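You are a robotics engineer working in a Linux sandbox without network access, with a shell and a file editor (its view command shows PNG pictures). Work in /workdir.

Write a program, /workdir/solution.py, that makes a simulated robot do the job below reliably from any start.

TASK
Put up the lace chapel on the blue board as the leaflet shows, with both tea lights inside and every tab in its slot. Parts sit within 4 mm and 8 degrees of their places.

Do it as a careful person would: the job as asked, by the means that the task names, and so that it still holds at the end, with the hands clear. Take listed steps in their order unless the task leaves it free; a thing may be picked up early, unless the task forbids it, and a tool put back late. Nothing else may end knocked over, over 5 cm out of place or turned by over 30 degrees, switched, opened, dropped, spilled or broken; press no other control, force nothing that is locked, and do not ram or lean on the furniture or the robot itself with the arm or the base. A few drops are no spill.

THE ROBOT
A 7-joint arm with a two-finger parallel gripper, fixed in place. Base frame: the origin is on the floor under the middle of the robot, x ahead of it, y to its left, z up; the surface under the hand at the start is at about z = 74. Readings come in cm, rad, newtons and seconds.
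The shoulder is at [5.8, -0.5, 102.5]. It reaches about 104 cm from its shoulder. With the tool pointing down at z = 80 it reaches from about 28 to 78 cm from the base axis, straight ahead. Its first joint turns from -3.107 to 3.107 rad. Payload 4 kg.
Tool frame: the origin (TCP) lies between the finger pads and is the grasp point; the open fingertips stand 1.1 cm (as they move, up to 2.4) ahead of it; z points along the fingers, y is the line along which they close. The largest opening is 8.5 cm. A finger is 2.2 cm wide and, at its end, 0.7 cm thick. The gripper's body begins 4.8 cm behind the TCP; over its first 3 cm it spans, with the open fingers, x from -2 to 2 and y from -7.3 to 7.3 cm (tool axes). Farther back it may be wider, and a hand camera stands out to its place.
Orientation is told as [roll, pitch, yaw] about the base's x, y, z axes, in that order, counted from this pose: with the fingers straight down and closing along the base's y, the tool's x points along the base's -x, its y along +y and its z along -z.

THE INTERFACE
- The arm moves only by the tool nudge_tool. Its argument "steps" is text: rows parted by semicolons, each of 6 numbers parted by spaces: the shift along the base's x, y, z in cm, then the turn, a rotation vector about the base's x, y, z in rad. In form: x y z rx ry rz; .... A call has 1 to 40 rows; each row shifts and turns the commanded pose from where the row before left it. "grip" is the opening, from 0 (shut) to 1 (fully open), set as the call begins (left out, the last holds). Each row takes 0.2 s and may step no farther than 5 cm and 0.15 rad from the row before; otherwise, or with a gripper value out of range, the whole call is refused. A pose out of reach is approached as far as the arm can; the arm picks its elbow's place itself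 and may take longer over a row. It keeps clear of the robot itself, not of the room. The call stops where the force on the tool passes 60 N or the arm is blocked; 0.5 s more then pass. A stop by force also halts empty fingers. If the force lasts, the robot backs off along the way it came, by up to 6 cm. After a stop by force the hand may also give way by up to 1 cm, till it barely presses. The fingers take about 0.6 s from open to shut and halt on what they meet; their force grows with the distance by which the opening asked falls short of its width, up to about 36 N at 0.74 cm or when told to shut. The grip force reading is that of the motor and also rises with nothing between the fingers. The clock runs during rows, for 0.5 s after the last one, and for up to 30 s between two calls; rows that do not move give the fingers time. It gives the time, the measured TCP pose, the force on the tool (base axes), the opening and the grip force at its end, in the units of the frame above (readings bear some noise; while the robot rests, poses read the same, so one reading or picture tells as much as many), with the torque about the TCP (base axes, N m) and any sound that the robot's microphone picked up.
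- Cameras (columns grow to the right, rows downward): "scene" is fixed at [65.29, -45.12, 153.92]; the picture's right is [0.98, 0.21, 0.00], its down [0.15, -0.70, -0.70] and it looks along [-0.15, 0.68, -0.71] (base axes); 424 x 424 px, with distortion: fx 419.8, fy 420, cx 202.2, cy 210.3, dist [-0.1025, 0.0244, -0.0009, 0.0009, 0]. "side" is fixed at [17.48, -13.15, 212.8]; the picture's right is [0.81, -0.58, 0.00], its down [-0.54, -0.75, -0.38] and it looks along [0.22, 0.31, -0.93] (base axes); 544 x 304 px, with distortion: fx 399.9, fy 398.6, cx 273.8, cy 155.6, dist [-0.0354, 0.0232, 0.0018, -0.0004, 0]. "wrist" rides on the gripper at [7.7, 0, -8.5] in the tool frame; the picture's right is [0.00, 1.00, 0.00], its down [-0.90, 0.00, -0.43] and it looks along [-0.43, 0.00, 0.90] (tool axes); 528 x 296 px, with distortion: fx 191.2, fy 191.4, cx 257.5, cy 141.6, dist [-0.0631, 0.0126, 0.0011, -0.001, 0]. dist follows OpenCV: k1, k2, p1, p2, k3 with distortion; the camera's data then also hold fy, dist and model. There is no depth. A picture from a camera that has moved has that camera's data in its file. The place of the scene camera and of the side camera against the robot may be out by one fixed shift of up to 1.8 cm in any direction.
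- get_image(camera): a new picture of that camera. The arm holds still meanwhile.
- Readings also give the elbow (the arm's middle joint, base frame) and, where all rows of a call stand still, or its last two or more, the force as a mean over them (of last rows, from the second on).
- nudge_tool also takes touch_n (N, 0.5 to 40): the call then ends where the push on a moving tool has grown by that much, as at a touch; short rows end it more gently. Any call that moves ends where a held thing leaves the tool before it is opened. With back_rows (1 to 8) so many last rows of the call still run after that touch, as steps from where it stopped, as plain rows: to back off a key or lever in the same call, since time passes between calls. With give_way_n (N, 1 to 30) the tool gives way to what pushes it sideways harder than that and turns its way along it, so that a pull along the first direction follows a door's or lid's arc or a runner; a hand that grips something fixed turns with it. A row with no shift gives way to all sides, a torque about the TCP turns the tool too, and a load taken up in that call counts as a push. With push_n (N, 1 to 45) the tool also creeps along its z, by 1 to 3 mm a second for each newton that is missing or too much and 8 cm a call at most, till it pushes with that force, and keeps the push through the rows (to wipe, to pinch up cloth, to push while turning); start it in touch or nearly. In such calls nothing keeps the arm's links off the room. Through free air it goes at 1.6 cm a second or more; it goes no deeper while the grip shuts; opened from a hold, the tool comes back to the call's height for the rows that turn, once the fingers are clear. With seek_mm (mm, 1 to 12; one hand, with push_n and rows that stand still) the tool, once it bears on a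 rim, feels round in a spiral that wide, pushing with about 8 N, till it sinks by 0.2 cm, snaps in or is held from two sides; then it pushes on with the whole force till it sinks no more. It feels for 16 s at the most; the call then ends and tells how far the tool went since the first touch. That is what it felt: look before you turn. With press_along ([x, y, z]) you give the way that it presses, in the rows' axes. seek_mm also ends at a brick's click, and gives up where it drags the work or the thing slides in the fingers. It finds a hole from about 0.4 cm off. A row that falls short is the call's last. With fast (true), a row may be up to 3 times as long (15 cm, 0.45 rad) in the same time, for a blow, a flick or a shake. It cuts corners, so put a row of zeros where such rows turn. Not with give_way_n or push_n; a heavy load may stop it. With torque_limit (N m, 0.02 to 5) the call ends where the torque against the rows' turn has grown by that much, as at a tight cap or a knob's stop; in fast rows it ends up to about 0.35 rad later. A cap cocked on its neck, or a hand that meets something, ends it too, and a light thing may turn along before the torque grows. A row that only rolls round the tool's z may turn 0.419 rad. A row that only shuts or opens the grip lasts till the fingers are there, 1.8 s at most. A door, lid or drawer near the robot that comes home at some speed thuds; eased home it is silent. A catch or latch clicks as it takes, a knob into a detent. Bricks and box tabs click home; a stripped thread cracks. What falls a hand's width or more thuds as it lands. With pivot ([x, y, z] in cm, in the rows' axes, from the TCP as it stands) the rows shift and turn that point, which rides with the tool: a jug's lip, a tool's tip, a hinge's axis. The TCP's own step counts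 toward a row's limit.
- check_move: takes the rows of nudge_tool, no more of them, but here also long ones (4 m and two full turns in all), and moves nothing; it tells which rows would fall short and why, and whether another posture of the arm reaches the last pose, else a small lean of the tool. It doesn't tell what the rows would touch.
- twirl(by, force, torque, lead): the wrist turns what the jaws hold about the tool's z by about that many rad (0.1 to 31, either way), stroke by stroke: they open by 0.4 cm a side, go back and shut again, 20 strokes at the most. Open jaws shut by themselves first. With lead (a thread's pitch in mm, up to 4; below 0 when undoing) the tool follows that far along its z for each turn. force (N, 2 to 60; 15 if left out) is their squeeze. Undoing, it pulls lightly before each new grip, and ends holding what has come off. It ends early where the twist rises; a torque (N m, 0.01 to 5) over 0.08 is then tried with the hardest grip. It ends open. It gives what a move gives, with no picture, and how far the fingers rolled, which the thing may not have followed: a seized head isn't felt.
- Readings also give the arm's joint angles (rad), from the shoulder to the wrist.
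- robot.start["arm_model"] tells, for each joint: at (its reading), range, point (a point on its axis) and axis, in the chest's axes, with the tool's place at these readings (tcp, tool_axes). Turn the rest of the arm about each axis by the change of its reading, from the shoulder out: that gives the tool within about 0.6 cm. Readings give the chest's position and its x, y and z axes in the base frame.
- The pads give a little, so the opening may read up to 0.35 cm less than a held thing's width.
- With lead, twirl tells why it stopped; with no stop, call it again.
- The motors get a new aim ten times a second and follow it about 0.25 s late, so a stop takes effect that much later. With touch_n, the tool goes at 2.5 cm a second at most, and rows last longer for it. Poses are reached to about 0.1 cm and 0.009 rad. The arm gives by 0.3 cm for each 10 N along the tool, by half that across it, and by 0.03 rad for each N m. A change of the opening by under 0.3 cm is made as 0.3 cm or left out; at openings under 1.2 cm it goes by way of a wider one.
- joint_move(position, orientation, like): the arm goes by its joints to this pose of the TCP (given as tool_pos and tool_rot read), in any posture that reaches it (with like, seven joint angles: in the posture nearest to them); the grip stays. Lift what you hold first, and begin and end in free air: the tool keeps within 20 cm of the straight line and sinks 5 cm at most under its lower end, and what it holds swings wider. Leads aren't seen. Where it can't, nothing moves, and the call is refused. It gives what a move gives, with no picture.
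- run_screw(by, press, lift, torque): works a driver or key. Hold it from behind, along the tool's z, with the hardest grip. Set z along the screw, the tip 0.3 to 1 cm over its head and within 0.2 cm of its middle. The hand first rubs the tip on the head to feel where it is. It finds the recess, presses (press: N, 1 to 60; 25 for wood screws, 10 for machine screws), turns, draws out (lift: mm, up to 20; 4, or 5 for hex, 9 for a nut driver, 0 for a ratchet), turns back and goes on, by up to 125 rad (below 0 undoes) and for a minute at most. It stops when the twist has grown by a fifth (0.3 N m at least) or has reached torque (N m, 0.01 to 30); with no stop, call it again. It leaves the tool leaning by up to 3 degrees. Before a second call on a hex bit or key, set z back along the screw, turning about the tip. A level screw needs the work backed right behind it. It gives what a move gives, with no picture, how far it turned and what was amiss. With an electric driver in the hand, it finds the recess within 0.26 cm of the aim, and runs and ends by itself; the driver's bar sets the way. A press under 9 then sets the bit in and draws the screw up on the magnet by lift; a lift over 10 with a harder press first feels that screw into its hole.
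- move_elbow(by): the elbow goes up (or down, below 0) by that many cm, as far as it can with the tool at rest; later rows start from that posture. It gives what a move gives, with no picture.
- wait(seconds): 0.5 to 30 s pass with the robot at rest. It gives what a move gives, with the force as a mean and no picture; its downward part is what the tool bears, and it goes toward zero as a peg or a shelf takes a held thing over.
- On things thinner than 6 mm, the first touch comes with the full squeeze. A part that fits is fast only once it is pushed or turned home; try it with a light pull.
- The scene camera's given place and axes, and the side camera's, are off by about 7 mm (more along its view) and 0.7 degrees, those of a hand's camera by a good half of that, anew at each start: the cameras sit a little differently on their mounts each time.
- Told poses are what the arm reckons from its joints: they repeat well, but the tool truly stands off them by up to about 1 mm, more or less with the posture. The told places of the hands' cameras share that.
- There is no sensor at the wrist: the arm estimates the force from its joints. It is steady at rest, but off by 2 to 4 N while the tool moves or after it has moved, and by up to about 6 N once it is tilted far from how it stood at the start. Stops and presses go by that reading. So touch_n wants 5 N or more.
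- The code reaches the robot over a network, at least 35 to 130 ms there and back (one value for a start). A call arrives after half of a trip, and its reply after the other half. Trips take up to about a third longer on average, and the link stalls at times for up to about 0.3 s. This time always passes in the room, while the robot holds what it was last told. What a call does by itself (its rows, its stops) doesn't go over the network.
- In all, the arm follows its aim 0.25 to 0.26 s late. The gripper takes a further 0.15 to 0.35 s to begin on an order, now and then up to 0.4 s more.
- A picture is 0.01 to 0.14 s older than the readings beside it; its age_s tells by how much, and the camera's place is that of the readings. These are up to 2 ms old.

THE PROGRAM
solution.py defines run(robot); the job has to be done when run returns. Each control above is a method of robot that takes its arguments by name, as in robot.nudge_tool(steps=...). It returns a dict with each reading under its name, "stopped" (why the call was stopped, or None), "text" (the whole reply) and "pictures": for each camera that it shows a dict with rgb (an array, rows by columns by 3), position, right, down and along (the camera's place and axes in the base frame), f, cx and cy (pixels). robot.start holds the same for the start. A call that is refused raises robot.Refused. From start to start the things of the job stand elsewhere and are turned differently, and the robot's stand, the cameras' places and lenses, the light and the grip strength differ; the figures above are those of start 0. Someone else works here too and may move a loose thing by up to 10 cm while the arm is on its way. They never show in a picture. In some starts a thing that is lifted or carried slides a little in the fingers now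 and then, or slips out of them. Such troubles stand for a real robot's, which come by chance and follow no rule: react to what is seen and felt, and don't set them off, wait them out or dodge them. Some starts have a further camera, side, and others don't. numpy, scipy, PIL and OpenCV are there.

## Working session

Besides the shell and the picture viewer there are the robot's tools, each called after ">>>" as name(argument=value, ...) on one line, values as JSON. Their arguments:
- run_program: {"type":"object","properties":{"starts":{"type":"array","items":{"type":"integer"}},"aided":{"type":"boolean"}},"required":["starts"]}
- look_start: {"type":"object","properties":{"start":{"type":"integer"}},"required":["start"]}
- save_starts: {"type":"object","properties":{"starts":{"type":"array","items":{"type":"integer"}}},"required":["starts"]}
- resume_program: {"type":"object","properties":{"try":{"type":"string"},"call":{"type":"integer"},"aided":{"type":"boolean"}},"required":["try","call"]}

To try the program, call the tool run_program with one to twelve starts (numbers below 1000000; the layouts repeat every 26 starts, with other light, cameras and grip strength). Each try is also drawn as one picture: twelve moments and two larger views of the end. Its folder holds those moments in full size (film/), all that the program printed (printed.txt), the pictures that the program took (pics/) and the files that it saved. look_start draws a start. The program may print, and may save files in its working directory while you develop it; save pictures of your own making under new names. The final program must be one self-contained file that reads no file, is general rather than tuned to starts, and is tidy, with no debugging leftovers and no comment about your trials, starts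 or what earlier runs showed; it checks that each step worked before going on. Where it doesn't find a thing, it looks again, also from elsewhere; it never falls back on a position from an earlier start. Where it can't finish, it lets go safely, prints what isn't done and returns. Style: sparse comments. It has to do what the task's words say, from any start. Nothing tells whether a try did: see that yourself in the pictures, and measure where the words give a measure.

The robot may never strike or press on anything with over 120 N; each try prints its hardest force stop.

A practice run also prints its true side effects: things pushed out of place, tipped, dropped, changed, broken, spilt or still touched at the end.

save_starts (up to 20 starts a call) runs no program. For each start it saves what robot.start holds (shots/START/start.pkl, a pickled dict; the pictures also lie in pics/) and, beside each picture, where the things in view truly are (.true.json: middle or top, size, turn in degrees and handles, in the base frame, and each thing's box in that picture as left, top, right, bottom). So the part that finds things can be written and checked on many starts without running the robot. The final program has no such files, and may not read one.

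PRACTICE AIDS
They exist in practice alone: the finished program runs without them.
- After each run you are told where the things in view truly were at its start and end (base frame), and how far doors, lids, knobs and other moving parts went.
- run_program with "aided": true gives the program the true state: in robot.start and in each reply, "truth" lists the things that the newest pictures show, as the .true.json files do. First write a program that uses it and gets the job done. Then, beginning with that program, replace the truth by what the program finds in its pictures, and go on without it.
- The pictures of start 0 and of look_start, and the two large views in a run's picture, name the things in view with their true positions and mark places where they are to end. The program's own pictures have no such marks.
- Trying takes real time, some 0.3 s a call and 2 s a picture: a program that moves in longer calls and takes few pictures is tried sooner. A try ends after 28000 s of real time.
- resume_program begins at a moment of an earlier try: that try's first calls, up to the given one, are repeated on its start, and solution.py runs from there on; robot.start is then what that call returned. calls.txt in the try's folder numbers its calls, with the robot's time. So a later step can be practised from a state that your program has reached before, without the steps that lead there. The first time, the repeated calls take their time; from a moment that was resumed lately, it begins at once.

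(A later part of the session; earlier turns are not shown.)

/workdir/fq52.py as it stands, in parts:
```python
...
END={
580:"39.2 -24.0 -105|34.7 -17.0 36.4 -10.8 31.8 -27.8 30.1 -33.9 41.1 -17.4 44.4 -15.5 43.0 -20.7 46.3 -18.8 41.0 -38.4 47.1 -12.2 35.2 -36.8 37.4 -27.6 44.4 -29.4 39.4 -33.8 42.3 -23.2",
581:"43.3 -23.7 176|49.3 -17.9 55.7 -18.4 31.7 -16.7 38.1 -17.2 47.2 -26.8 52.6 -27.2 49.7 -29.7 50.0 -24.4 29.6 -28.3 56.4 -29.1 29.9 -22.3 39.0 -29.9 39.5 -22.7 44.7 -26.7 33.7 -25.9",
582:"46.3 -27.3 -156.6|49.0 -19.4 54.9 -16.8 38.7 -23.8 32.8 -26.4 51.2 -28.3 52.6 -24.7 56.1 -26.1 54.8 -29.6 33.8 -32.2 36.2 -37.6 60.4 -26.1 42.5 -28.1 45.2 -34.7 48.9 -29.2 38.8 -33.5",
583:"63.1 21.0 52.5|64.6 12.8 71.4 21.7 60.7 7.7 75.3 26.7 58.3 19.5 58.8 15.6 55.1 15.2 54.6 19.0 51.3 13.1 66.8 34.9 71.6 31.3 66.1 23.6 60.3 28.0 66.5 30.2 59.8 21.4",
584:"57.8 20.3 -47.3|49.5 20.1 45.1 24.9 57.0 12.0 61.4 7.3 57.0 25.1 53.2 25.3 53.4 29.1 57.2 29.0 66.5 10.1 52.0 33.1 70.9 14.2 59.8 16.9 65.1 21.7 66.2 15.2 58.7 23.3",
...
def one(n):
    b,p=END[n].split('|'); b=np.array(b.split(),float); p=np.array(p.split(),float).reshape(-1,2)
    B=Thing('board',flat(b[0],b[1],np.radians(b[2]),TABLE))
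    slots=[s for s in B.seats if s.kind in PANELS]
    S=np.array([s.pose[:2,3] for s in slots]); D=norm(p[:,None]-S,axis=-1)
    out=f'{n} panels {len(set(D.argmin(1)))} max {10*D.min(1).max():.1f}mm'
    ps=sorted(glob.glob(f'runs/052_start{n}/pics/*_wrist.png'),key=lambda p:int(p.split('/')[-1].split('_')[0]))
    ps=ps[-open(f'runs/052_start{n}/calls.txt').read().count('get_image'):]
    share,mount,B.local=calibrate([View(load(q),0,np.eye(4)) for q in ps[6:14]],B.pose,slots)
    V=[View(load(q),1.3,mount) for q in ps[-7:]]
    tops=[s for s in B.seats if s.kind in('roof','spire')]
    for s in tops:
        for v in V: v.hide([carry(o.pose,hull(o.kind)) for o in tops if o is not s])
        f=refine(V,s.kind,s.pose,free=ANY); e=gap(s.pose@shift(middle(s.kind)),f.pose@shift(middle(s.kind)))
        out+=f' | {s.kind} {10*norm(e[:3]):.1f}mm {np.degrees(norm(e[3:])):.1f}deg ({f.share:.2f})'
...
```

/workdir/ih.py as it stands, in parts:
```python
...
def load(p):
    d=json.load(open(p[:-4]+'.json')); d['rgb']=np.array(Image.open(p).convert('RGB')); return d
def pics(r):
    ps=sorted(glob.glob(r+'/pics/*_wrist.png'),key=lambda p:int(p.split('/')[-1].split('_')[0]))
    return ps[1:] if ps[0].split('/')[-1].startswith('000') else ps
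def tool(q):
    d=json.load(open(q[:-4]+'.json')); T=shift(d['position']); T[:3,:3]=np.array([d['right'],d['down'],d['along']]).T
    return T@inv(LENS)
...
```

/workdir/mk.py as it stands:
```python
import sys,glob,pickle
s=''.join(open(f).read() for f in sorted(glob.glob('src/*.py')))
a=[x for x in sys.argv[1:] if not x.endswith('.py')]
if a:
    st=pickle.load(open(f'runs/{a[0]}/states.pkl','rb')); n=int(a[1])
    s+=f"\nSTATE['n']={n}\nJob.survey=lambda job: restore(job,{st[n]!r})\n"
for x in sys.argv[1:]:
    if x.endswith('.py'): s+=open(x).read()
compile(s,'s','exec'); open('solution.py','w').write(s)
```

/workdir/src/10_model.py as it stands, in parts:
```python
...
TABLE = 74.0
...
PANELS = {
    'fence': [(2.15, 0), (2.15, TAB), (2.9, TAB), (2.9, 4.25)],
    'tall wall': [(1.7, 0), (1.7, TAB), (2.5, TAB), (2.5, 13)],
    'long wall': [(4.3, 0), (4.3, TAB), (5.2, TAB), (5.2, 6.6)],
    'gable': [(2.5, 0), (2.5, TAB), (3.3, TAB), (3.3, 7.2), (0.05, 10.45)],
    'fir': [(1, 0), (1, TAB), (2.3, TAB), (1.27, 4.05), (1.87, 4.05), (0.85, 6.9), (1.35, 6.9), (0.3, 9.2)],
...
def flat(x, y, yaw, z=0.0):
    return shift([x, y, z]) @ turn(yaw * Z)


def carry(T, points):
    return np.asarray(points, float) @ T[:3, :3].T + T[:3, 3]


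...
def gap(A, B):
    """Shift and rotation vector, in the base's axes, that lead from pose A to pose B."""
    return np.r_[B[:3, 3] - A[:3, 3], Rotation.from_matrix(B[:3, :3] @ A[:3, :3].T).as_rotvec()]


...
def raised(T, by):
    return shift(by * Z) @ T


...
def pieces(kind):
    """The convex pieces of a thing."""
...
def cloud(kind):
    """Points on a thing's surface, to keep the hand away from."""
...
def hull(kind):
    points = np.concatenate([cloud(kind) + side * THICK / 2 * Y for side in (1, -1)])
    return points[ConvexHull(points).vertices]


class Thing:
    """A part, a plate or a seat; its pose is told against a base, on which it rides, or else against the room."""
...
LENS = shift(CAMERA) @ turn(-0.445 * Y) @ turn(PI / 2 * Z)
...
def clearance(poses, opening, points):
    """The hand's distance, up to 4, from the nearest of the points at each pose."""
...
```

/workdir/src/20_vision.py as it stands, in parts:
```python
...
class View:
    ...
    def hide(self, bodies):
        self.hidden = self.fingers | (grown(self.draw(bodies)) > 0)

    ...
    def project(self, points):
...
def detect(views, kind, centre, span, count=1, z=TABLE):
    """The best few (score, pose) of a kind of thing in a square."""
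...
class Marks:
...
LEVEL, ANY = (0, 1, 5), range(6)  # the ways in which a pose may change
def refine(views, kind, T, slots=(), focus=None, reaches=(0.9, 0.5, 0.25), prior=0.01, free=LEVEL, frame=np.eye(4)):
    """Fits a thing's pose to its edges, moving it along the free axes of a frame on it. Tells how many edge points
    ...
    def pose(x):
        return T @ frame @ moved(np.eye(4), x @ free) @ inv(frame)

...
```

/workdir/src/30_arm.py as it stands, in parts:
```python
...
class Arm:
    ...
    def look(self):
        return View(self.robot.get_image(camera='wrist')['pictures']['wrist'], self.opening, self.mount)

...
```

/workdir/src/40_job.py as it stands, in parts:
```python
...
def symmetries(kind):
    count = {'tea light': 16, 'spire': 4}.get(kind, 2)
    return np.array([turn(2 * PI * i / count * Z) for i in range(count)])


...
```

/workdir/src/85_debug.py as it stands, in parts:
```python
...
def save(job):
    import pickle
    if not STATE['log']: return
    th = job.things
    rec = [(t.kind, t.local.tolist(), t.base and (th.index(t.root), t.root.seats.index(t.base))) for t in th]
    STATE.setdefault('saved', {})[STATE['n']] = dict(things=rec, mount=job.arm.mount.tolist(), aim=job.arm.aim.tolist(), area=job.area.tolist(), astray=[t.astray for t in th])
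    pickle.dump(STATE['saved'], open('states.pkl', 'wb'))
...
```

View /workdir/v/a.png

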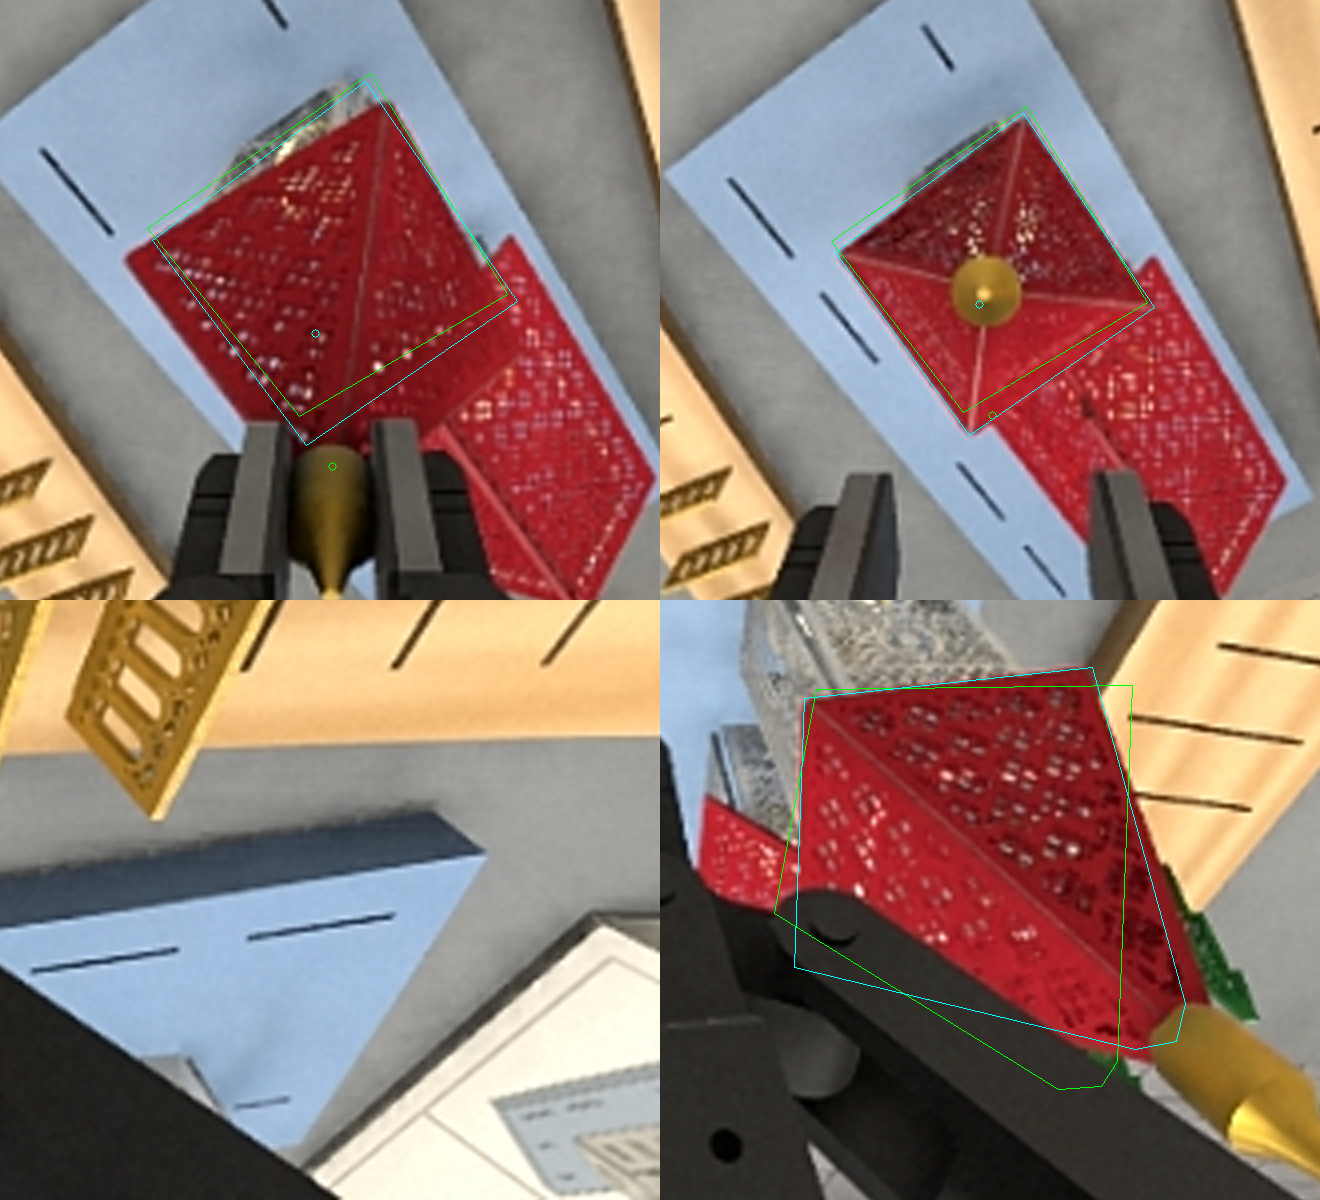

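```bash
cd /workdir && for r in runs/048_*; do grep -B6 "SET spire" $r/log.txt | grep -E " h |SET" | cut -c1-75 | tail -4 | tr '\n' ' ' | tr -s ' '; echo; done; cat > ih3.py <<'E'
from ih import *
D=pickle.load(open('ih.pkl','rb'))
def one(r):
    o=D[r]; ps=pics(r); L=[l.split() for l in open(r+'/calls.txt')]; I=[k for k,l in enumerate(L) if l[3]=='get_image']
    for kind,i,hold in o['grasp']:
        if kind!='spire': continue
        v=View(load(ps[i+3]),3.2,o['mount']); B=Thing('board',o['board'])
        u=View(load(ps[i+2]),1.5,o['mount']); T=raised(u.told@inv(LENS),-3)@hold
        # knob offset
        g=v.layers['gold'].copy(); p=v.project(carry(T,8.3*Z)); yy,xx=np.mgrid[:296,:528]; g*=np.hypot(xx-p[0],yy-p[1])<42
        g=cv2.erode(g,np.ones((7,7),np.uint8)); c=np.array([(g*xx).sum(),(g*yy).sum()])/(g.sum()+1e-9)
        n=7 if '052' in r or '048' in r else 4
        V=[View(load(q),1.3,o['mount']) for q in ps[-n-('048' in r):]]
        for w in V: w.hide([carry(s.pose,hull(s.kind)) for s in B.seats])
        B.local=refine(V,'board',B.pose).pose
        s,rf=[[s for s in B.seats if s.kind==k][0] for k in('spire','roof')]
        for w in V: w.hide([carry(rf.pose,hull('roof'))])
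        f=refine(V,'spire',s.pose,free=ANY); e=gap(np.eye(4),inv(s.pose)@f.pose)
        return f"{r[-3:]} calls {I[i+3]-I[i+2]} knob px {(c-p).round(0)} yaw {np.degrees(np.arctan2(*(inv(B.pose)@tool(ps[i+2]))[[1,0],0]))%90:.0f} end {e[:3].round(2)} {np.degrees(e[3:]).round(1)} {f.count} {f.share:.2f}"
if __name__=='__main__':
    for s in Pool(2).map(one,list(D)): print(s)
E
python3 ih3.py
```

```text
 384 521.9 h 0.29 lag -0.03 push -0.9 err [0.01 0.02] 385 522.6 h 0.09 lag 0.08 push 0.4 err [-0.08 -0.04] 386 523.4 h -0.11 lag 0.24 push 4.2 err [ 0.03 -0.03] 386 523.4 SET spire left 0.13 
 353 480.5 h 0.09 lag 0.07 push -1.8 err [ 0.02 -0.03] 354 481.2 h -0.11 lag 0.27 push 0.3 err [ 0.02 -0.02] 355 482.0 h -0.31 lag 0.46 push 3.2 err [0.06 0.01] 355 482.0 SET spire left 0.15 
 333 500.8 h 0.29 lag 0.07 push -0.1 err [0.02 0.04] 334 501.5 h 0.09 lag 0.00 push 0.0 err [0.08 0.03] 335 502.3 h -0.11 lag 0.21 push 4.7 err [0.01 0.02] 335 502.3 SET spire left 0.10 
 384 587.0 h 0.49 lag 0.14 push 1.4 err [0.08 0.01] 385 587.9 h 0.29 lag 0.32 push 2.5 err [0.07 0.03] 386 588.8 h 0.09 lag 0.52 push 5.0 err [0.07 0.03] 386 588.8 SET spire left 0.61 
 378 535.0 h 0.29 lag -0.08 push -0.9 err [-0.09 0.04] 379 535.8 h 0.09 lag 0.03 push 0.4 err [ 0.07 -0.03] 380 536.6 h -0.11 lag 0.23 push 3.7 err [ 0.02 -0.03] 380 536.6 SET spire left 0.12 
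 353 526.0 h 0.28 lag -0.05 push -1.2 err [-0. -0.03] 354 526.8 h 0.08 lag 0.05 push 2.3 err [ 0.04 -0.01] 355 527.6 h -0.12 lag 0.25 push 4.3 err [0.03 0. ] 355 527.6 SET spire left 0.13 
 379 532.5 h 0.30 lag -0.10 push -0.2 err [ 0.01 -0.04] 380 533.3 h 0.10 lag 0.04 push 0.4 err [ 0.02 -0.04] 381 534.1 h -0.10 lag 0.23 push 4.0 err [0.01 0. ] 381 534.1 SET spire left 0.13 
 391 532.3 h 0.28 lag -0.08 push 0.3 err [0.06 0.02] 392 533.0 h 0.08 lag 0.05 push 2.3 err [ 0.01 -0.01] 393 533.8 h -0.12 lag 0.24 push 6.0 err [ 0.03 -0. ] 393 533.8 SET spire left 0.12 

 352 500.7 h 0.10 lag 0.03 push 0.1 err [ 0. -0.02] 353 501.5 h -0.10 lag 0.23 push 2.7 err [0.01 0.07] 354 502.3 h -0.30 lag 0.42 push 5.4 err [0.04 0.06] 354 502.3 SET spire left 0.12 
 384 552.0 h 0.30 lag 0.01 push 0.1 err [ 0.01 -0.01] 385 552.8 h 0.10 lag 0.18 push 3.2 err [0.02 0. ] 386 553.6 h -0.10 lag 0.37 push 5.5 err [0.02 0.01] 386 553.6 SET spire left 0.27 
 419 552.7 h 0.29 lag 0.00 push -1.2 err [0.06 0.02] 420 553.5 h 0.09 lag 0.02 push -0.7 err [-0.03 -0.01] 421 554.3 h -0.11 lag 0.22 push 3.2 err [0.03 0.02] 421 554.3 SET spire left 0.11 
544 calls 10 knob px [-2.  1.] yaw 11 end [-0.04  0.06  0.11] [-0.6 -1.5  0.1] 158 0.80
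545 calls 11 knob px [-1.  0.] yaw 56 end [-0.02  0.08  0.11] [1.5 0.2 0. ] 107 0.94
546 calls 11 knob px [-0. -0.] yaw 56 end [-0.03  0.05  0.12] [0.6 1.1 1.2] 63 0.87
547 calls 10 knob px [-2.  1.] yaw 57 end [-0.02 -0.03  0.09] [ 0.2 -2.  -0.2] 139 0.86
548 calls 11 knob px [0. 0.] yaw 57 end [-0.05  0.03  0.12] [-0.5  1.5 -0.5] 90 0.96
549 calls 11 knob px [-0.  2.] yaw 78 end [-0.05  0.07  0.06] [ 2.7  0.3 -0.4] 112 0.83
550 calls 10 knob px [-1.  1.] yaw 56 end [-0.01  0.    0.07] [ 0.6 -0.4  0.1] 87 0.93
551 calls 11 knob px [-1.  1.] yaw 56 end [-0.04  0.05 -0.02] [0.6 1.9 0.1] 119 0.82
552 calls 10 knob px [0. 2.] yaw 78 end [ 0.09 -0.02  0.12] [ 0.2 -0.  -0. ] 136 0.83
553 calls 10 knob px [-0.  1.] yaw 79 end [-0.05  0.04  0.02] [-0.  -0.8  0. ] 128 0.86
554 calls 11 knob px [-0.  3.] yaw 56 end [-0.05 -0.04  0.11] [ 1.8 -1.  -0. ] 165 0.85
555 calls 10 knob px [1. 1.] yaw 56 end [0.05 0.02 0.08] [ 0.5  0.3 -0.2] 77 0.93
556 calls 10 knob px [1. 1.] yaw 56 end [ 0.03 -0.01  0.18] [ 0.4  1.1 -0.4] 113 0.96
557 calls 10 knob px [-2. -0.] yaw 78 end [-0.01  0.02  0.13] [-0.1 -1.5  0.3] 147 0.86
558 calls 10 knob px [-1.  2.] yaw 56 end [-0.06  0.01  0.06] [1.  0.3 0.1] 145 0.88
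559 calls 10 knob px [-0. -1.] yaw 56 end [0.09 0.04 0.04] [ 0.3 -1.6 -0. ] 86 0.91
560 calls 10 knob px [1. 3.] yaw 11 end [-0.04  0.04  0.15] [-0.6 -0.7 -0.5] 174 0.85
561 calls 10 knob px [0. 2.] yaw 11 end [ 0.01 -0.03  0.15] [-0.8 -1.3  0.1] 175 0.87
562 calls 10 knob px [1. 2.] yaw 11 end [-0.33 -2.01  0.1 ] [-2.2 -2.8  5.9] 186 0.77
None
564 calls 11 knob px [-1.  0.] yaw 79 end [-0.07  0.06  0.01] [-0.   0.3  0.1] 115 0.89
565 calls 15 knob px [ 3. -2.] yaw 57 end [-0.16 -0.07  0.05] [1.3 4.2 0.3] 144 0.91
566 calls 10 knob px [-0.  2.] yaw 12 end [0.05 0.03 0.1 ] [ 1.3 -0.9  0.1] 173 0.83
567 calls 10 knob px [ 0. -0.] yaw 34 end [-0.03  0.1   0.07] [-0.  -0.3 -0.2] 81 0.97
568 calls 10 knob px [-0.  3.] yaw 56 end [ 0.04 -0.06  0.05] [0.2 0.1 0.2] 265 0.85
569 calls 11 knob px [-0.  1.] yaw 11 end [0.05 0.06 0.13] [-0.2  0.7 -0.1] 252 0.90
570 calls 10 knob px [0. 2.] yaw 11 end [-0.02 -0.06  0.18] [1.1 1.7 0.2] 309 0.75
571 calls 9 knob px [2. 2.] yaw 57 end [0.03 0.06 0.07] [-0.2  2.7 -0.3] 224 0.88
572 calls 10 knob px [0. 1.] yaw 56 end [ 0.   -0.01  0.18] [-0.4  2.   0.6] 178 0.87
573 calls 10 knob px [0. 1.] yaw 11 end [0.06 0.03 0.1 ] [ 0.7  0.1 -0.1] 249 0.86
574 calls 10 knob px [1. 1.] yaw 57 end [0.01 0.02 0.08] [-0.5  1.1  0. ] 216 0.84
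575 calls 10 knob px [-1.  1.] yaw 79 end [ 0.02 -0.04  0.09] [ 0.7  0.5 -0.2] 217 0.91
None
577 calls 11 knob px [0. 0.] yaw 56 end [ 0.04 -0.06  0.04] [-1.   0.7 -0.1] 275 0.88
578 calls 10 knob px [1. 2.] yaw 79 end [0.02 0.05 0.11] [ 0.5 -0.2 -0.3] 296 0.85
579 calls 10 knob px [-0.  0.] yaw 79 end [0.01 0.01 0.14] [-0.8 -0.7 -0.6] 259 0.83
580 calls 9 knob px [-0.  2.] yaw 56 end [-0.02  0.03  0.1 ] [ 1.3 -0.2  0.3] 248 0.87
581 calls 10 knob px [0. 0.] yaw 56 end [0.06 0.02 0.17] [ 1.2  0.9 -0.1] 145 0.81
582 calls 10 knob px [1. 2.] yaw 56 end [ 0.05 -0.    0.14] [ 0.5  1.6 -0. ] 239 0.92
583 calls 11 knob px [-2.  0.] yaw 79 end [0.05 0.08 0.12] [-0.2 -1.   0.9] 235 0.81
584 calls 9 knob px [0. 0.] yaw 56 end [-0.01  0.03  0.11] [1.4 0.7 0.4] 253 0.84
585 calls 9 knob px [ -1. -24.] yaw 56 end [ 0.23 -0.03  0.26] [ -7.1 -13.8   2. ] 167 0.91
586 calls 11 knob px [1. 2.] yaw 11 end [-0.03  0.06 -0.05] [ 0.4 -1.3 -0.1] 278 0.84
587 calls 11 knob px [-0.  2.] yaw 12 end [0.03 0.02 0.09] [ 1.7 -0.7  0.1] 285 0.90
588 calls 11 knob px [1. 2.] yaw 11 end [0.09 0.01 0.15] [ 1.2  0.3 -0.2] 173 0.91
589 calls 10 knob px [-2.  1.] yaw 12 end [ 0.05 -0.03  0.13] [ 1.6 -2.3 -0.4] 212 0.92
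590 calls 11 knob px [-0.  1.] yaw 79 end [ 0.11  0.07 -0.34] [-0.9  0.9  0.3] 159 0.76
591 calls 11 knob px [-0.  2.] yaw 56 end [-0.07 -0.01  0.14] [ 2.3 -0.7  0.3] 244 0.88
```

```bash
cd /workdir && cat > q590.py <<'E'
from ih import *
D=pickle.load(open('ih.pkl','rb'))
r='runs/043_start562'; o=D[r]; ps=pics(r); V=[View(load(q),1.3,o['mount']) for q in ps[-4:]]
T=min(detect(V,'board',o['board'][:2,3],12)[0][1]@symmetries('board'),key=lambda U:norm(gap(U,o['board'])[3:])); B=Thing('board',refine(V,'board',T).pose)
s=[s for s in B.seats if s.kind=='spire'][0]; print('562 board moved',gap(o['board'],B.pose).round(2),'spire',gap(s.pose,refine(V,'spire',s.pose,free=ANY).pose).round(2))
r='runs/052_start590'; o=D[r]; ps=pics(r)
B=Thing('board',flat(52.953,30.504,np.radians(-41)+.007,TABLE)); s,rf=[[s for s in B.seats if s.kind==k][0] for k in('spire','roof')]
V=[View(load(q),1.3,o['mount']) for q in ps[-7:]]
for v in V: v.hide([carry(rf.pose,hull('roof'))])
F=refine(V,'spire',s.pose,free=ANY).pose
t=[]
for v in V:
    a=cv2.resize(v.lens['rgb'],None,fx=2,fy=2,interpolation=cv2.INTER_CUBIC)
    for T,c in ((raised(s.pose,.1),(0,255,0)),(F,(0,255,255))):
        h=cv2.convexHull(v.project(carry(T,pieces('spire')[0])).astype(np.float32)); cv2.polylines(a,[np.rint(h*2+.5).astype(np.int32)],True,c,1)
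    c=np.rint(v.project(carry(s.pose,2*Z))*2).astype(int); c=np.clip(c,[200,200],[528*2-200,296*2-200])
    t.append(a[c[1]-200:c[1]+200,c[0]-200:c[0]+200])
t.append(0*t[0])
Image.fromarray(np.vstack([np.hstack(t[:4]),np.hstack(t[4:])])).save('v/a.png')
i0=[i for k,i,_ in o['grasp'] if k=='spire'][0]
for i in range(i0+3,len(ps),8):
    V=[View(load(q),1.3,o['mount']) for q in ps[i:i+8]]
    for v in V: v.hide([carry(rf.pose,hull('roof'))])
    f=refine(V,'spire',s.pose,free=ANY); print(i,gap(s.pose,f.pose).round(2),f.count,round(f.share,2))
E
rm -f v/a.png; python3 q590.py
```

```text
562 board moved [1.29 1.53 0.   0.   0.   0.1 ] spire [-0.08  0.06  0.09  0.01  0.04  0.  ]
105 [ 0.34 -0.03 -0.04 -0.02  0.02  0.01] 48 0.47
113 [ 0.19  0.11  0.01  0.05 -0.03 -0.02] 56 0.92
121 [-0.11 -0.13  0.08 -0.04  0.02 -0.02] 57 0.93
129 [-0.02 -0.43  0.45  0.22  0.34  0.19] 19 0.78
137 [ 0.5  -0.56 -0.86 -0.04 -0.22  0.03] 27 0.85
145 [ 0.05 -0.   -0.34 -0.04 -0.02 -0.  ] 132 0.84
153 [ 0.14  0.02 -0.3   0.01  0.02  0.01] 63 0.81
```

View /workdir/v/a.png

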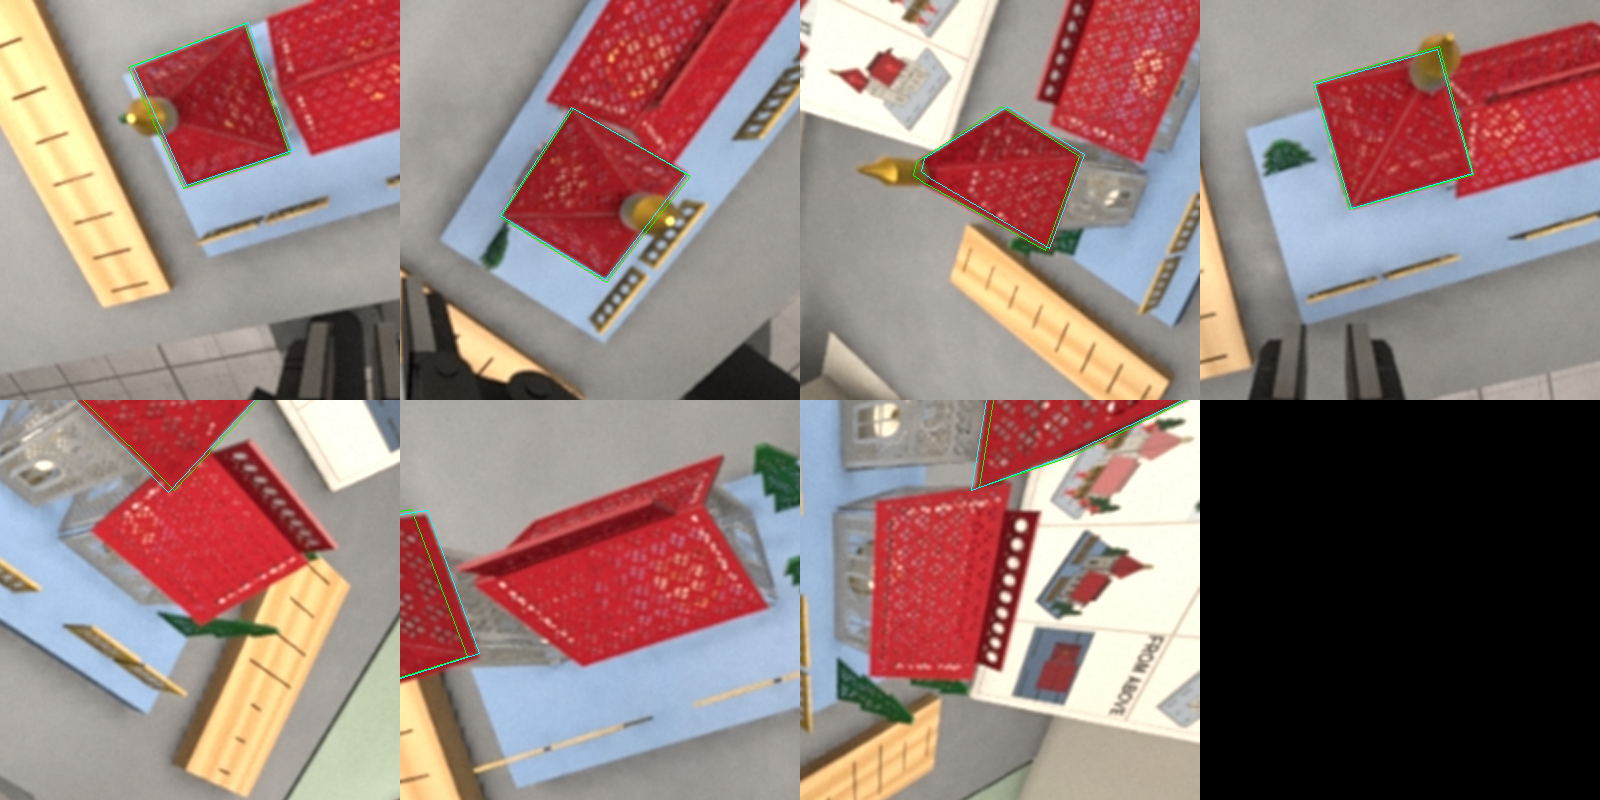

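```bash
cd /workdir && cat > q590b.py <<'E'
from ih import *
from PIL import ImageDraw
D=pickle.load(open('ih.pkl','rb'))
r='runs/052_start590'; o=D[r]; ps=pics(r); L=[l.split() for l in open(r+'/calls.txt')]; I=[k for k,l in enumerate(L) if l[3]=='get_image']
B=Thing('board',flat(52.953,30.504,np.radians(-41)+.007,TABLE)); s,rf=[[s for s in B.seats if s.kind==k][0] for k in('spire','roof')]
print([(i,I[i]-I[i-1]) for i in range(1,len(I)) if I[i]-I[i-1]>19])
for i in range(124,154):
    H=tool(ps[i]); v=View(load(ps[i]),1.3,o['mount']); v.hide([carry(rf.pose,hull('roof'))]); f=refine([v],'spire',s.pose,free=(2,))
    print(i,I[i],L[I[i]][1],(inv(B.pose)@H)[:3,3].round(1),(inv(B.pose)@H)[:3,2].round(2),clearance(H,.3,carry(s.pose,cloud('spire'))).round(1),f.count,round(f.share,2),round(gap(s.pose,f.pose)[2],2))
E
python3 q590b.py
```

```text
[(43, 28), (54, 26), (71, 47), (72, 41), (73, 53), (74, 49), (75, 34), (89, 49), (100, 29), (118, 48), (124, 27), (135, 27)]
124 859 1026.4 [-25.2  -5.1  24. ] [ 0.06  0.   -1.  ] [4.] 1 1.0 -0.05
125 861 1028.7 [-25.2  -5.2   8.6] [ 0.06 -0.   -1.  ] [4.] 0 1.0 0.0
126 866 1034.7 [-25.3  -5.2   7.3] [ 0.06 -0.   -1.  ] [4.] 0 1.0 0.0
127 868 1037.6 [-12.1  -6.2  18. ] [ 0.06 -0.   -1.  ] [4.] 29 0.97 0.06
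128 870 1039.2 [-12.1  -6.2  10. ] [ 0.06 -0.   -1.  ] [2.3] 13 1.0 -0.07
129 887 1057.5 [-25.1  -1.4  17.9] [ 0.  0. -1.] [4.] 0 1.0 0.0
130 889 1059.1 [-25.2  -1.5   8.6] [ 0.  0. -1.] [4.] 0 1.0 0.0
131 894 1065.4 [-25.1  -1.4   7.2] [ 0.  0. -1.] [4.] 0 1.0 0.0
132 896 1073.4 [ 5.6 -6.2 32. ] [ 0.  0. -1.] [4.] 34 0.83 -0.46
133 898 1076.5 [ 5.6 -6.2  9.8] [ 0.  0. -1.] [4.] 0 1.0 0.0
134 906 1084.6 [ 5.5 -6.3  7.3] [ 0.  0. -1.] [4.] 0 1.0 0.0
135 933 1109.4 [31.5 -9.2 17.9] [-0.13 -0.01 -0.99] [4.] 0 1.0 0.0
136 935 1110.6 [31.6 -9.2 13.5] [-0.13 -0.01 -0.99] [4.] 0 1.0 0.0
137 940 1117.2 [31.7 -9.2 10.8] [-0.13 -0.01 -0.99] [4.] 0 1.0 0.0
138 943 1129.4 [-14.5   4.4  33.9] [ 0.13 -0.   -0.99] [4.] 12 0.13 0.23
139 945 1132.3 [-14.4   4.5  13.4] [ 0.13  0.   -0.99] [2.3] 0 1.0 0.0
140 963 1159.0 [30.2 -5.5 28. ] [ 0.05  0.   -1.  ] [4.] 0 1.0 0.0
141 965 1161.4 [30.3 -5.5 13.5] [ 0.  0. -1.] [4.] 0 1.0 0.0
142 970 1168.0 [30.3 -5.4 10.8] [ 0.  0. -1.] [4.] 0 1.0 0.0
143 972 1171.5 [13.4  5.5 24. ] [-0.  0. -1.] [4.] 3 1.0 -0.31
144 974 1173.5 [13.4  5.5 13.5] [-0.  0. -1.] [4.] 0 1.0 0.0
145 989 1190.3 [30.  -1.7 18. ] [ 0.06  0.   -1.  ] [4.] 0 1.0 0.0
146 991 1191.6 [30.  -1.6 13.6] [ 0.06  0.   -1.  ] [4.] 0 1.0 0.0
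147 996 1198.3 [29.9 -1.6 10.8] [ 0.07  0.01 -1.  ] [4.] 0 1.0 0.0
148 998 1201.4 [13.5 -0.6 22. ] [ 0.06  0.   -1.  ] [4.] 3 1.0 -0.0
149 1000 1203.2 [13.4 -0.5 13.5] [ 0.06  0.   -1.  ] [4.] 0 1.0 0.0
150 1017 1223.2 [-0.8 -6.4 28.5] [ 0.01  0.   -1.  ] [4.] 41 0.76 -0.46
151 1019 1226.4 [-14.    9.   26.5] [ 0.1   0.33 -0.94] [4.] 26 0.57 -0.51
152 1021 1229.5 [ -2.2 -19.6  24.2] [ 0.09  0.33 -0.94] [4.] 44 0.82 -0.18
153 1023 1231.7 [-13.6  -6.5  23.6] [ 0.1   0.33 -0.94] [4.] 32 0.93 -0.07
```

```bash
cd /workdir && sed -n 20,56p src/10_model.py; cat > x/truth.py <<'E'

def run(robot):
    r=robot.get_image(camera='scene')
    for t in r.get('truth',[]):
        s=str(t)
        if 'spire' in s or 'tall' in s or 'roof' in s: print(s[:260])
    print(len(r.get('truth',[])))
    arm=Arm(robot); arm.look()
E
python3 mk.py x/truth.py; python3 - <<'E'
import json,glob
for f in sorted(glob.glob('shots/0/**/*.true.json',recursive=True))[:1]:
    d=json.load(open(f)); print(f,len(d)); print(str(d)[:500]); print([t.get('name') for t in (d if isinstance(d,list) else d.get('things',[]))])
E
```

```text
TABLE = 74.0
DECK = 1.8  # height of the board and the racks
TAB = 1.2
THICK = 0.25
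PLAY = 0.035  # of a tab in its slot, to each side

# Right half of each panel's outline as (x, z), from the foot of the tab upward.
PANELS = {
    'fence': [(2.15, 0), (2.15, TAB), (2.9, TAB), (2.9, 4.25)],
    'tall wall': [(1.7, 0), (1.7, TAB), (2.5, TAB), (2.5, 13)],
    'long wall': [(4.3, 0), (4.3, TAB), (5.2, TAB), (5.2, 6.6)],
    'gable': [(2.5, 0), (2.5, TAB), (3.3, TAB), (3.3, 7.2), (0.05, 10.45)],
    'fir': [(1, 0), (1, TAB), (2.3, TAB), (1.27, 4.05), (1.87, 4.05), (0.85, 6.9), (1.35, 6.9), (0.3, 9.2)],
}
HEIGHT = {**{kind: half[-1][1] for kind, half in PANELS.items()}, 'tea light': 3, 'roof': 6.55, 'spire': 9.9}
# Where a panel can be pinched across its edges: the width there, and how far along the panel that is.
PINCHES = {'fence': [(4.3, 0.2), (5.8, 2.6), (5.8, 3.4)], 'fir': [(2, 0.2), (4.6, TAB)],
           'tall wall': [(3.4, 0.2)] + [(5, z) for z in (2.5, 4.5, 6.5, 8.2, 10, 11.8)],
           'long wall': [(6.6, x) for x in (0, 1.6, 3.2)], 'gable': [(5, 0.2)] + [(6.6, z) for z in (2.8, 4.7, 6.2)]}
PLATES = {'board': (16, 8.5), 'narrow rack': (14.8, 4), 'wide rack': (12.9, 6)}
# What each plate takes where: kind, x, y, quarter turns.
SEATS = {
    'board': [('tea light', -6.8, 2.8, 0), ('tea light', 3.9, 2.8, 0),
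              ('long wall', 3.9, 6.4, 0), ('long wall', 3.9, -0.8, 2), ('gable', -1.6, 2.8, 1), ('gable', 9.4, 2.8, 3),
              ('tall wall', -6.8, 5.6, 0), ('tall wall', -9.6, 2.8, 1), ('tall wall', -6.8, 0, 2),
              ('tall wall', -4, 2.8, 3), ('spire', -6.8, 2.8, 0), ('roof', 3.9, 2.8, 0),
              *[('fence', x, -6.2, 2) for x in (-12, -5.6, 5.6, 12)],
              ('fir', -13.4, 4.5, 0), ('fir', 13.4, 5.5, 0), ('fir', 13.4, -0.5, 2)],
    'narrow rack': [(kind, 3.8 * (i - 3.5), 0, 1) for i, kind in enumerate(['fence'] * 4 + ['tall wall'] * 4)],
    'wide rack': [(kind, 3.8 * (i - 3), 0, 1)
                  for i, kind in enumerate(['fir'] * 3 + ['long wall'] * 2 + ['gable'] * 2)],
}
SEAT_HEIGHT = {'tea light': DECK, 'roof': 6.45, 'spire': 11.8}
STEPS = [('tea light',), ('long wall', 'gable'), ('tall wall',), ('spire', 'roof'), ('fence',), ('fir',)]


class Trouble(Exception):
shots/0/pics/000_scene.true.json 2
{'time_s': 0.0, 'things': [{'name': 'blue slotted board', 'centre': [55.3, 22.1, 75.1], 'size': [32.0, 17.0, 2.2], 'yaw': -136.0, 'tilt': 0, 'foot_top_z': [74.0, 76.2], 'box': [143, 192, 291, 293]}, {'name': 'lace fence', 'centre': [28.5, 31.1, 76.8], 'size': [5.8, 0.2, 4.2], 'yaw': -41.0, 'tilt': 0, 'foot_top_z': [74.6, 78.9], 'box': [119, 181, 132, 201]}, {'name': 'lace fence', 'centre': [31.0, 34.0, 76.8], 'size': [5.8, 0.2, 4.2], 'yaw': -41.0, 'tilt': 0, 'foot_top_z': [74.6, 78.9], 'box': [1
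['blue slotted board', 'lace fence', 'lace fence', 'lace fence', 'lace fence', 'tall lace wall', 'tall lace wall', 'tall lace wall', 'tall lace wall', 'lace fir', 'lace fir', 'lace fir', 'long lace wall', 'long lace wall', 'lace gable', 'lace gable']
```

>>> resume_program(try="052_start590", call=896, aided=true)

```text
start 590: the program ran to its end; ended at 1058 s after 2 calls; force stops 1, the hardest at 60 N; side effects: chapel fence is still touched; picture: runs/053_start590/film.png
truly, at the start (base frame, cm): blue slotted board middle [52.7, 30.1, 75.1], turned -40.0 degrees; lace fence middle [28.8, 39.0, 76.8], turned -44.0 degrees; lace fence middle [31.4, 41.7, 76.8], turned -44.0 degrees; lace fence middle [34.1, 44.4, 76.8], turned -44.0 degrees; lace fence middle [36.7, 47.1, 76.8], turned -44.0 degrees; tall lace wall middle [39.5, 49.9, 81.1], turned -44.0 degrees; tall lace wall middle [42.1, 52.7, 81.1], turned -44.0 degrees; tall lace wall middle [44.8, 55.4, 81.1], turned -44.0 degrees; tall lace wall middle [47.4, 58.1, 81.1], turned -44.0 degrees; lace fir middle [70.1, 3.8, 79.2], turned -37.0 degrees; lace fir middle [72.4, 6.8, 79.2], turned -37.0 degrees; lace fir middle [74.6, 9.9, 79.2], turned -37.0 degrees; long lace wall middle [76.9, 12.9, 77.9], turned -37.0 degrees; long lace wall middle [79.2, 16.0, 77.9], turned -37.0 degrees; lace gable middle [81.5, 19.0, 79.9], turned -37.0 degrees; lace gable middle [83.8, 22.1, 79.9], turned -37.0 degrees
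truly, at the end (base frame, cm): blue slotted board middle [53.0, 29.8, 75.1], turned -40.0 degrees; lace fence middle [43.4, 31.7, 76.9], turned 136.0 degrees; lace fence middle [42.1, 34.0, 76.8], turned -40.0 degrees; lace fence middle [51.6, 23.6, 104.1], turned 139.0 degrees; lace fence middle [58.3, 21.0, 75.9], turned 139.0 degrees; tall lace wall middle [50.8, 34.0, 82.3], turned -131.0 degrees; tall lace wall middle [41.6, 41.8, 75.9], turned -132.0 degrees; tall lace wall middle [51.5, 38.6, 81.1], turned 140.0 degrees; tall lace wall middle [46.9, 34.1, 78.1], turned -42.0 degrees; lace fir middle [70.1, 3.6, 79.2], turned -36.0 degrees; lace fir middle [72.3, 6.7, 79.2], turned -36.0 degrees; lace fir middle [74.6, 9.8, 79.2], turned -36.0 degrees; long lace wall middle [55.5, 26.7, 77.9], turned -40.0 degrees; long lace wall middle [62.7, 35.5, 75.2], turned -40.0 degrees; lace gable middle [53.6, 33.0, 79.9], turned 50.0 degrees; lace gable middle [62.0, 26.0, 79.9], turned 50.0 degrees
{'name': 'tall lace wall', 'centre': [50.8, 34.0, 82.3], 'size': [5.0, 0.2, 13.0], 'yaw': -131.0, 'tilt': 0, 'foot_top_z': [75.8, 88.7]}
{'name': 'tall lace wall', 'centre': [41.6, 41.8, 75.9], 'size': [5.0, 0.2, 13.0], 'yaw': -132.0, 'tilt': 90, 'foot_top_z': [75.8, 76.0]}
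{'name': 'tall lace wall', 'centre': [51.5, 38.6, 81.1], 'size': [5.0, 0.2, 13.0], 'yaw': 140.0, 'tilt': 2, 'foot_top_z': [74.7, 87.6]}
{'name': 'tall lace wall', 'centre': [46.9, 34.1, 78.1], 'size': [5.0, 0.2, 13.0], 'yaw': -42.0, 'tilt': 73, 'foot_top_z': [75.5, 80.7]}
16
```

```bash
cd /workdir && python3 fin.py >/dev/null; cat > q590c.py <<'E'
from fq52 import END
from ih import *
np.set_printoptions(suppress=True,linewidth=160)
for n in END:
    b,p=END[n].split('|'); b=np.array(b.split(),float); p=np.array(p.split(),float).reshape(-1,2)
    B=Thing('board',flat(b[0],b[1],np.radians(b[2]),TABLE)); slots=[s for s in B.seats if s.kind in PANELS]
    S=np.array([s.pose[:2,3] for s in slots]); p=p[norm(p[:,None]-S,axis=-1).argmin(0)]; Lc=np.array([s.local[:2,3] for s in slots]); tall=np.array([s.kind=='tall wall' for s in slots])
    loc=lambda x: carry(inv(flat(*x)),np.c_[p,np.zeros(15)])[:,:2]-Lc
    x=least_squares(lambda x:loc(x)[~tall].ravel(),[b[0],b[1],np.radians(b[2])]).x
    print(n,loc(x)[tall].round(2).tolist())
D=pickle.load(open('ih.pkl','rb')); t=[]
for n,ids in ((590,(127,150,152,153,155,157,158,159)),):
    r=f'runs/052_start{n}'; o=D[r]; ps=pics(r)
    B=Thing('board',flat(52.953,30.504,np.radians(-41)+.007,TABLE)); s=[s for s in B.seats if s.kind=='spire'][0]
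    i0=[i for k,i,_ in o['grasp'] if k=='spire'][0]; print(o['grasp'][0][:2],o['grasp'][1][:2],len(ps))
    for i in (88,89,93,94,95,98,99,100,101,127,152,154):
        v=View(load(ps[i]),1.3,o['mount']); a=cv2.resize(v.lens['rgb'],None,fx=3,fy=3,interpolation=cv2.INTER_CUBIC)
        c=np.rint(v.project(carry(s.pose,0*Z))*3).astype(int); c=np.clip(c,[200,200],[528*3-200,296*3-200])
        t.append(a[c[1]-200:c[1]+200,c[0]-200:c[0]+200].copy()); cv2.putText(t[-1],str(i),(4,16),0,.5,(255,255,0))
Image.fromarray(np.vstack([np.hstack(t[i:i+4]) for i in (0,4,8)])).save('v/a.png')
E
rm -f v/a.png; python3 q590c.py
```

```text
580 [[-0.08, -0.13], [0.04, -0.03], [-0.06, 0.08], [-0.18, -0.02]]
581 [[0.01, -0.09], [0.08, 0.02], [0.07, 0.21], [-0.1, -0.01]]
582 [[-0.07, -0.1], [0.15, -0.0], [0.01, 0.13], [-0.08, 0.08]]
583 [[0.09, -0.1], [0.17, -0.01], [-0.06, 0.1], [-0.07, 0.07]]
584 [[-0.01, -0.09], [0.14, -0.01], [-0.01, 0.06], [-0.08, -0.08]]
585 [[-0.02, -0.17], [0.07, -0.0], [0.01, 0.17], [-0.07, -0.0]]
586 [[0.06, -0.12], [0.12, 0.12], [-0.13, 0.18], [-0.18, -0.07]]
587 [[0.03, -0.12], [0.08, 0.05], [-0.09, 0.1], [-0.16, 0.03]]
588 [[0.08, -0.06], [0.21, 0.03], [0.06, 0.03], [-0.11, 0.04]]
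589 [[0.03, -0.12], [0.11, 0.02], [-0.03, 0.1], [-0.12, -0.04]]
590 [[-0.02, -0.08], [0.16, -0.06], [0.08, 0.2], [-0.11, 0.04]]
591 [[-0.05, -0.14], [0.09, -0.01], [0.1, 0.08], [-0.08, 0.04]]
('spire', 102) ('roof', 108) 157
```

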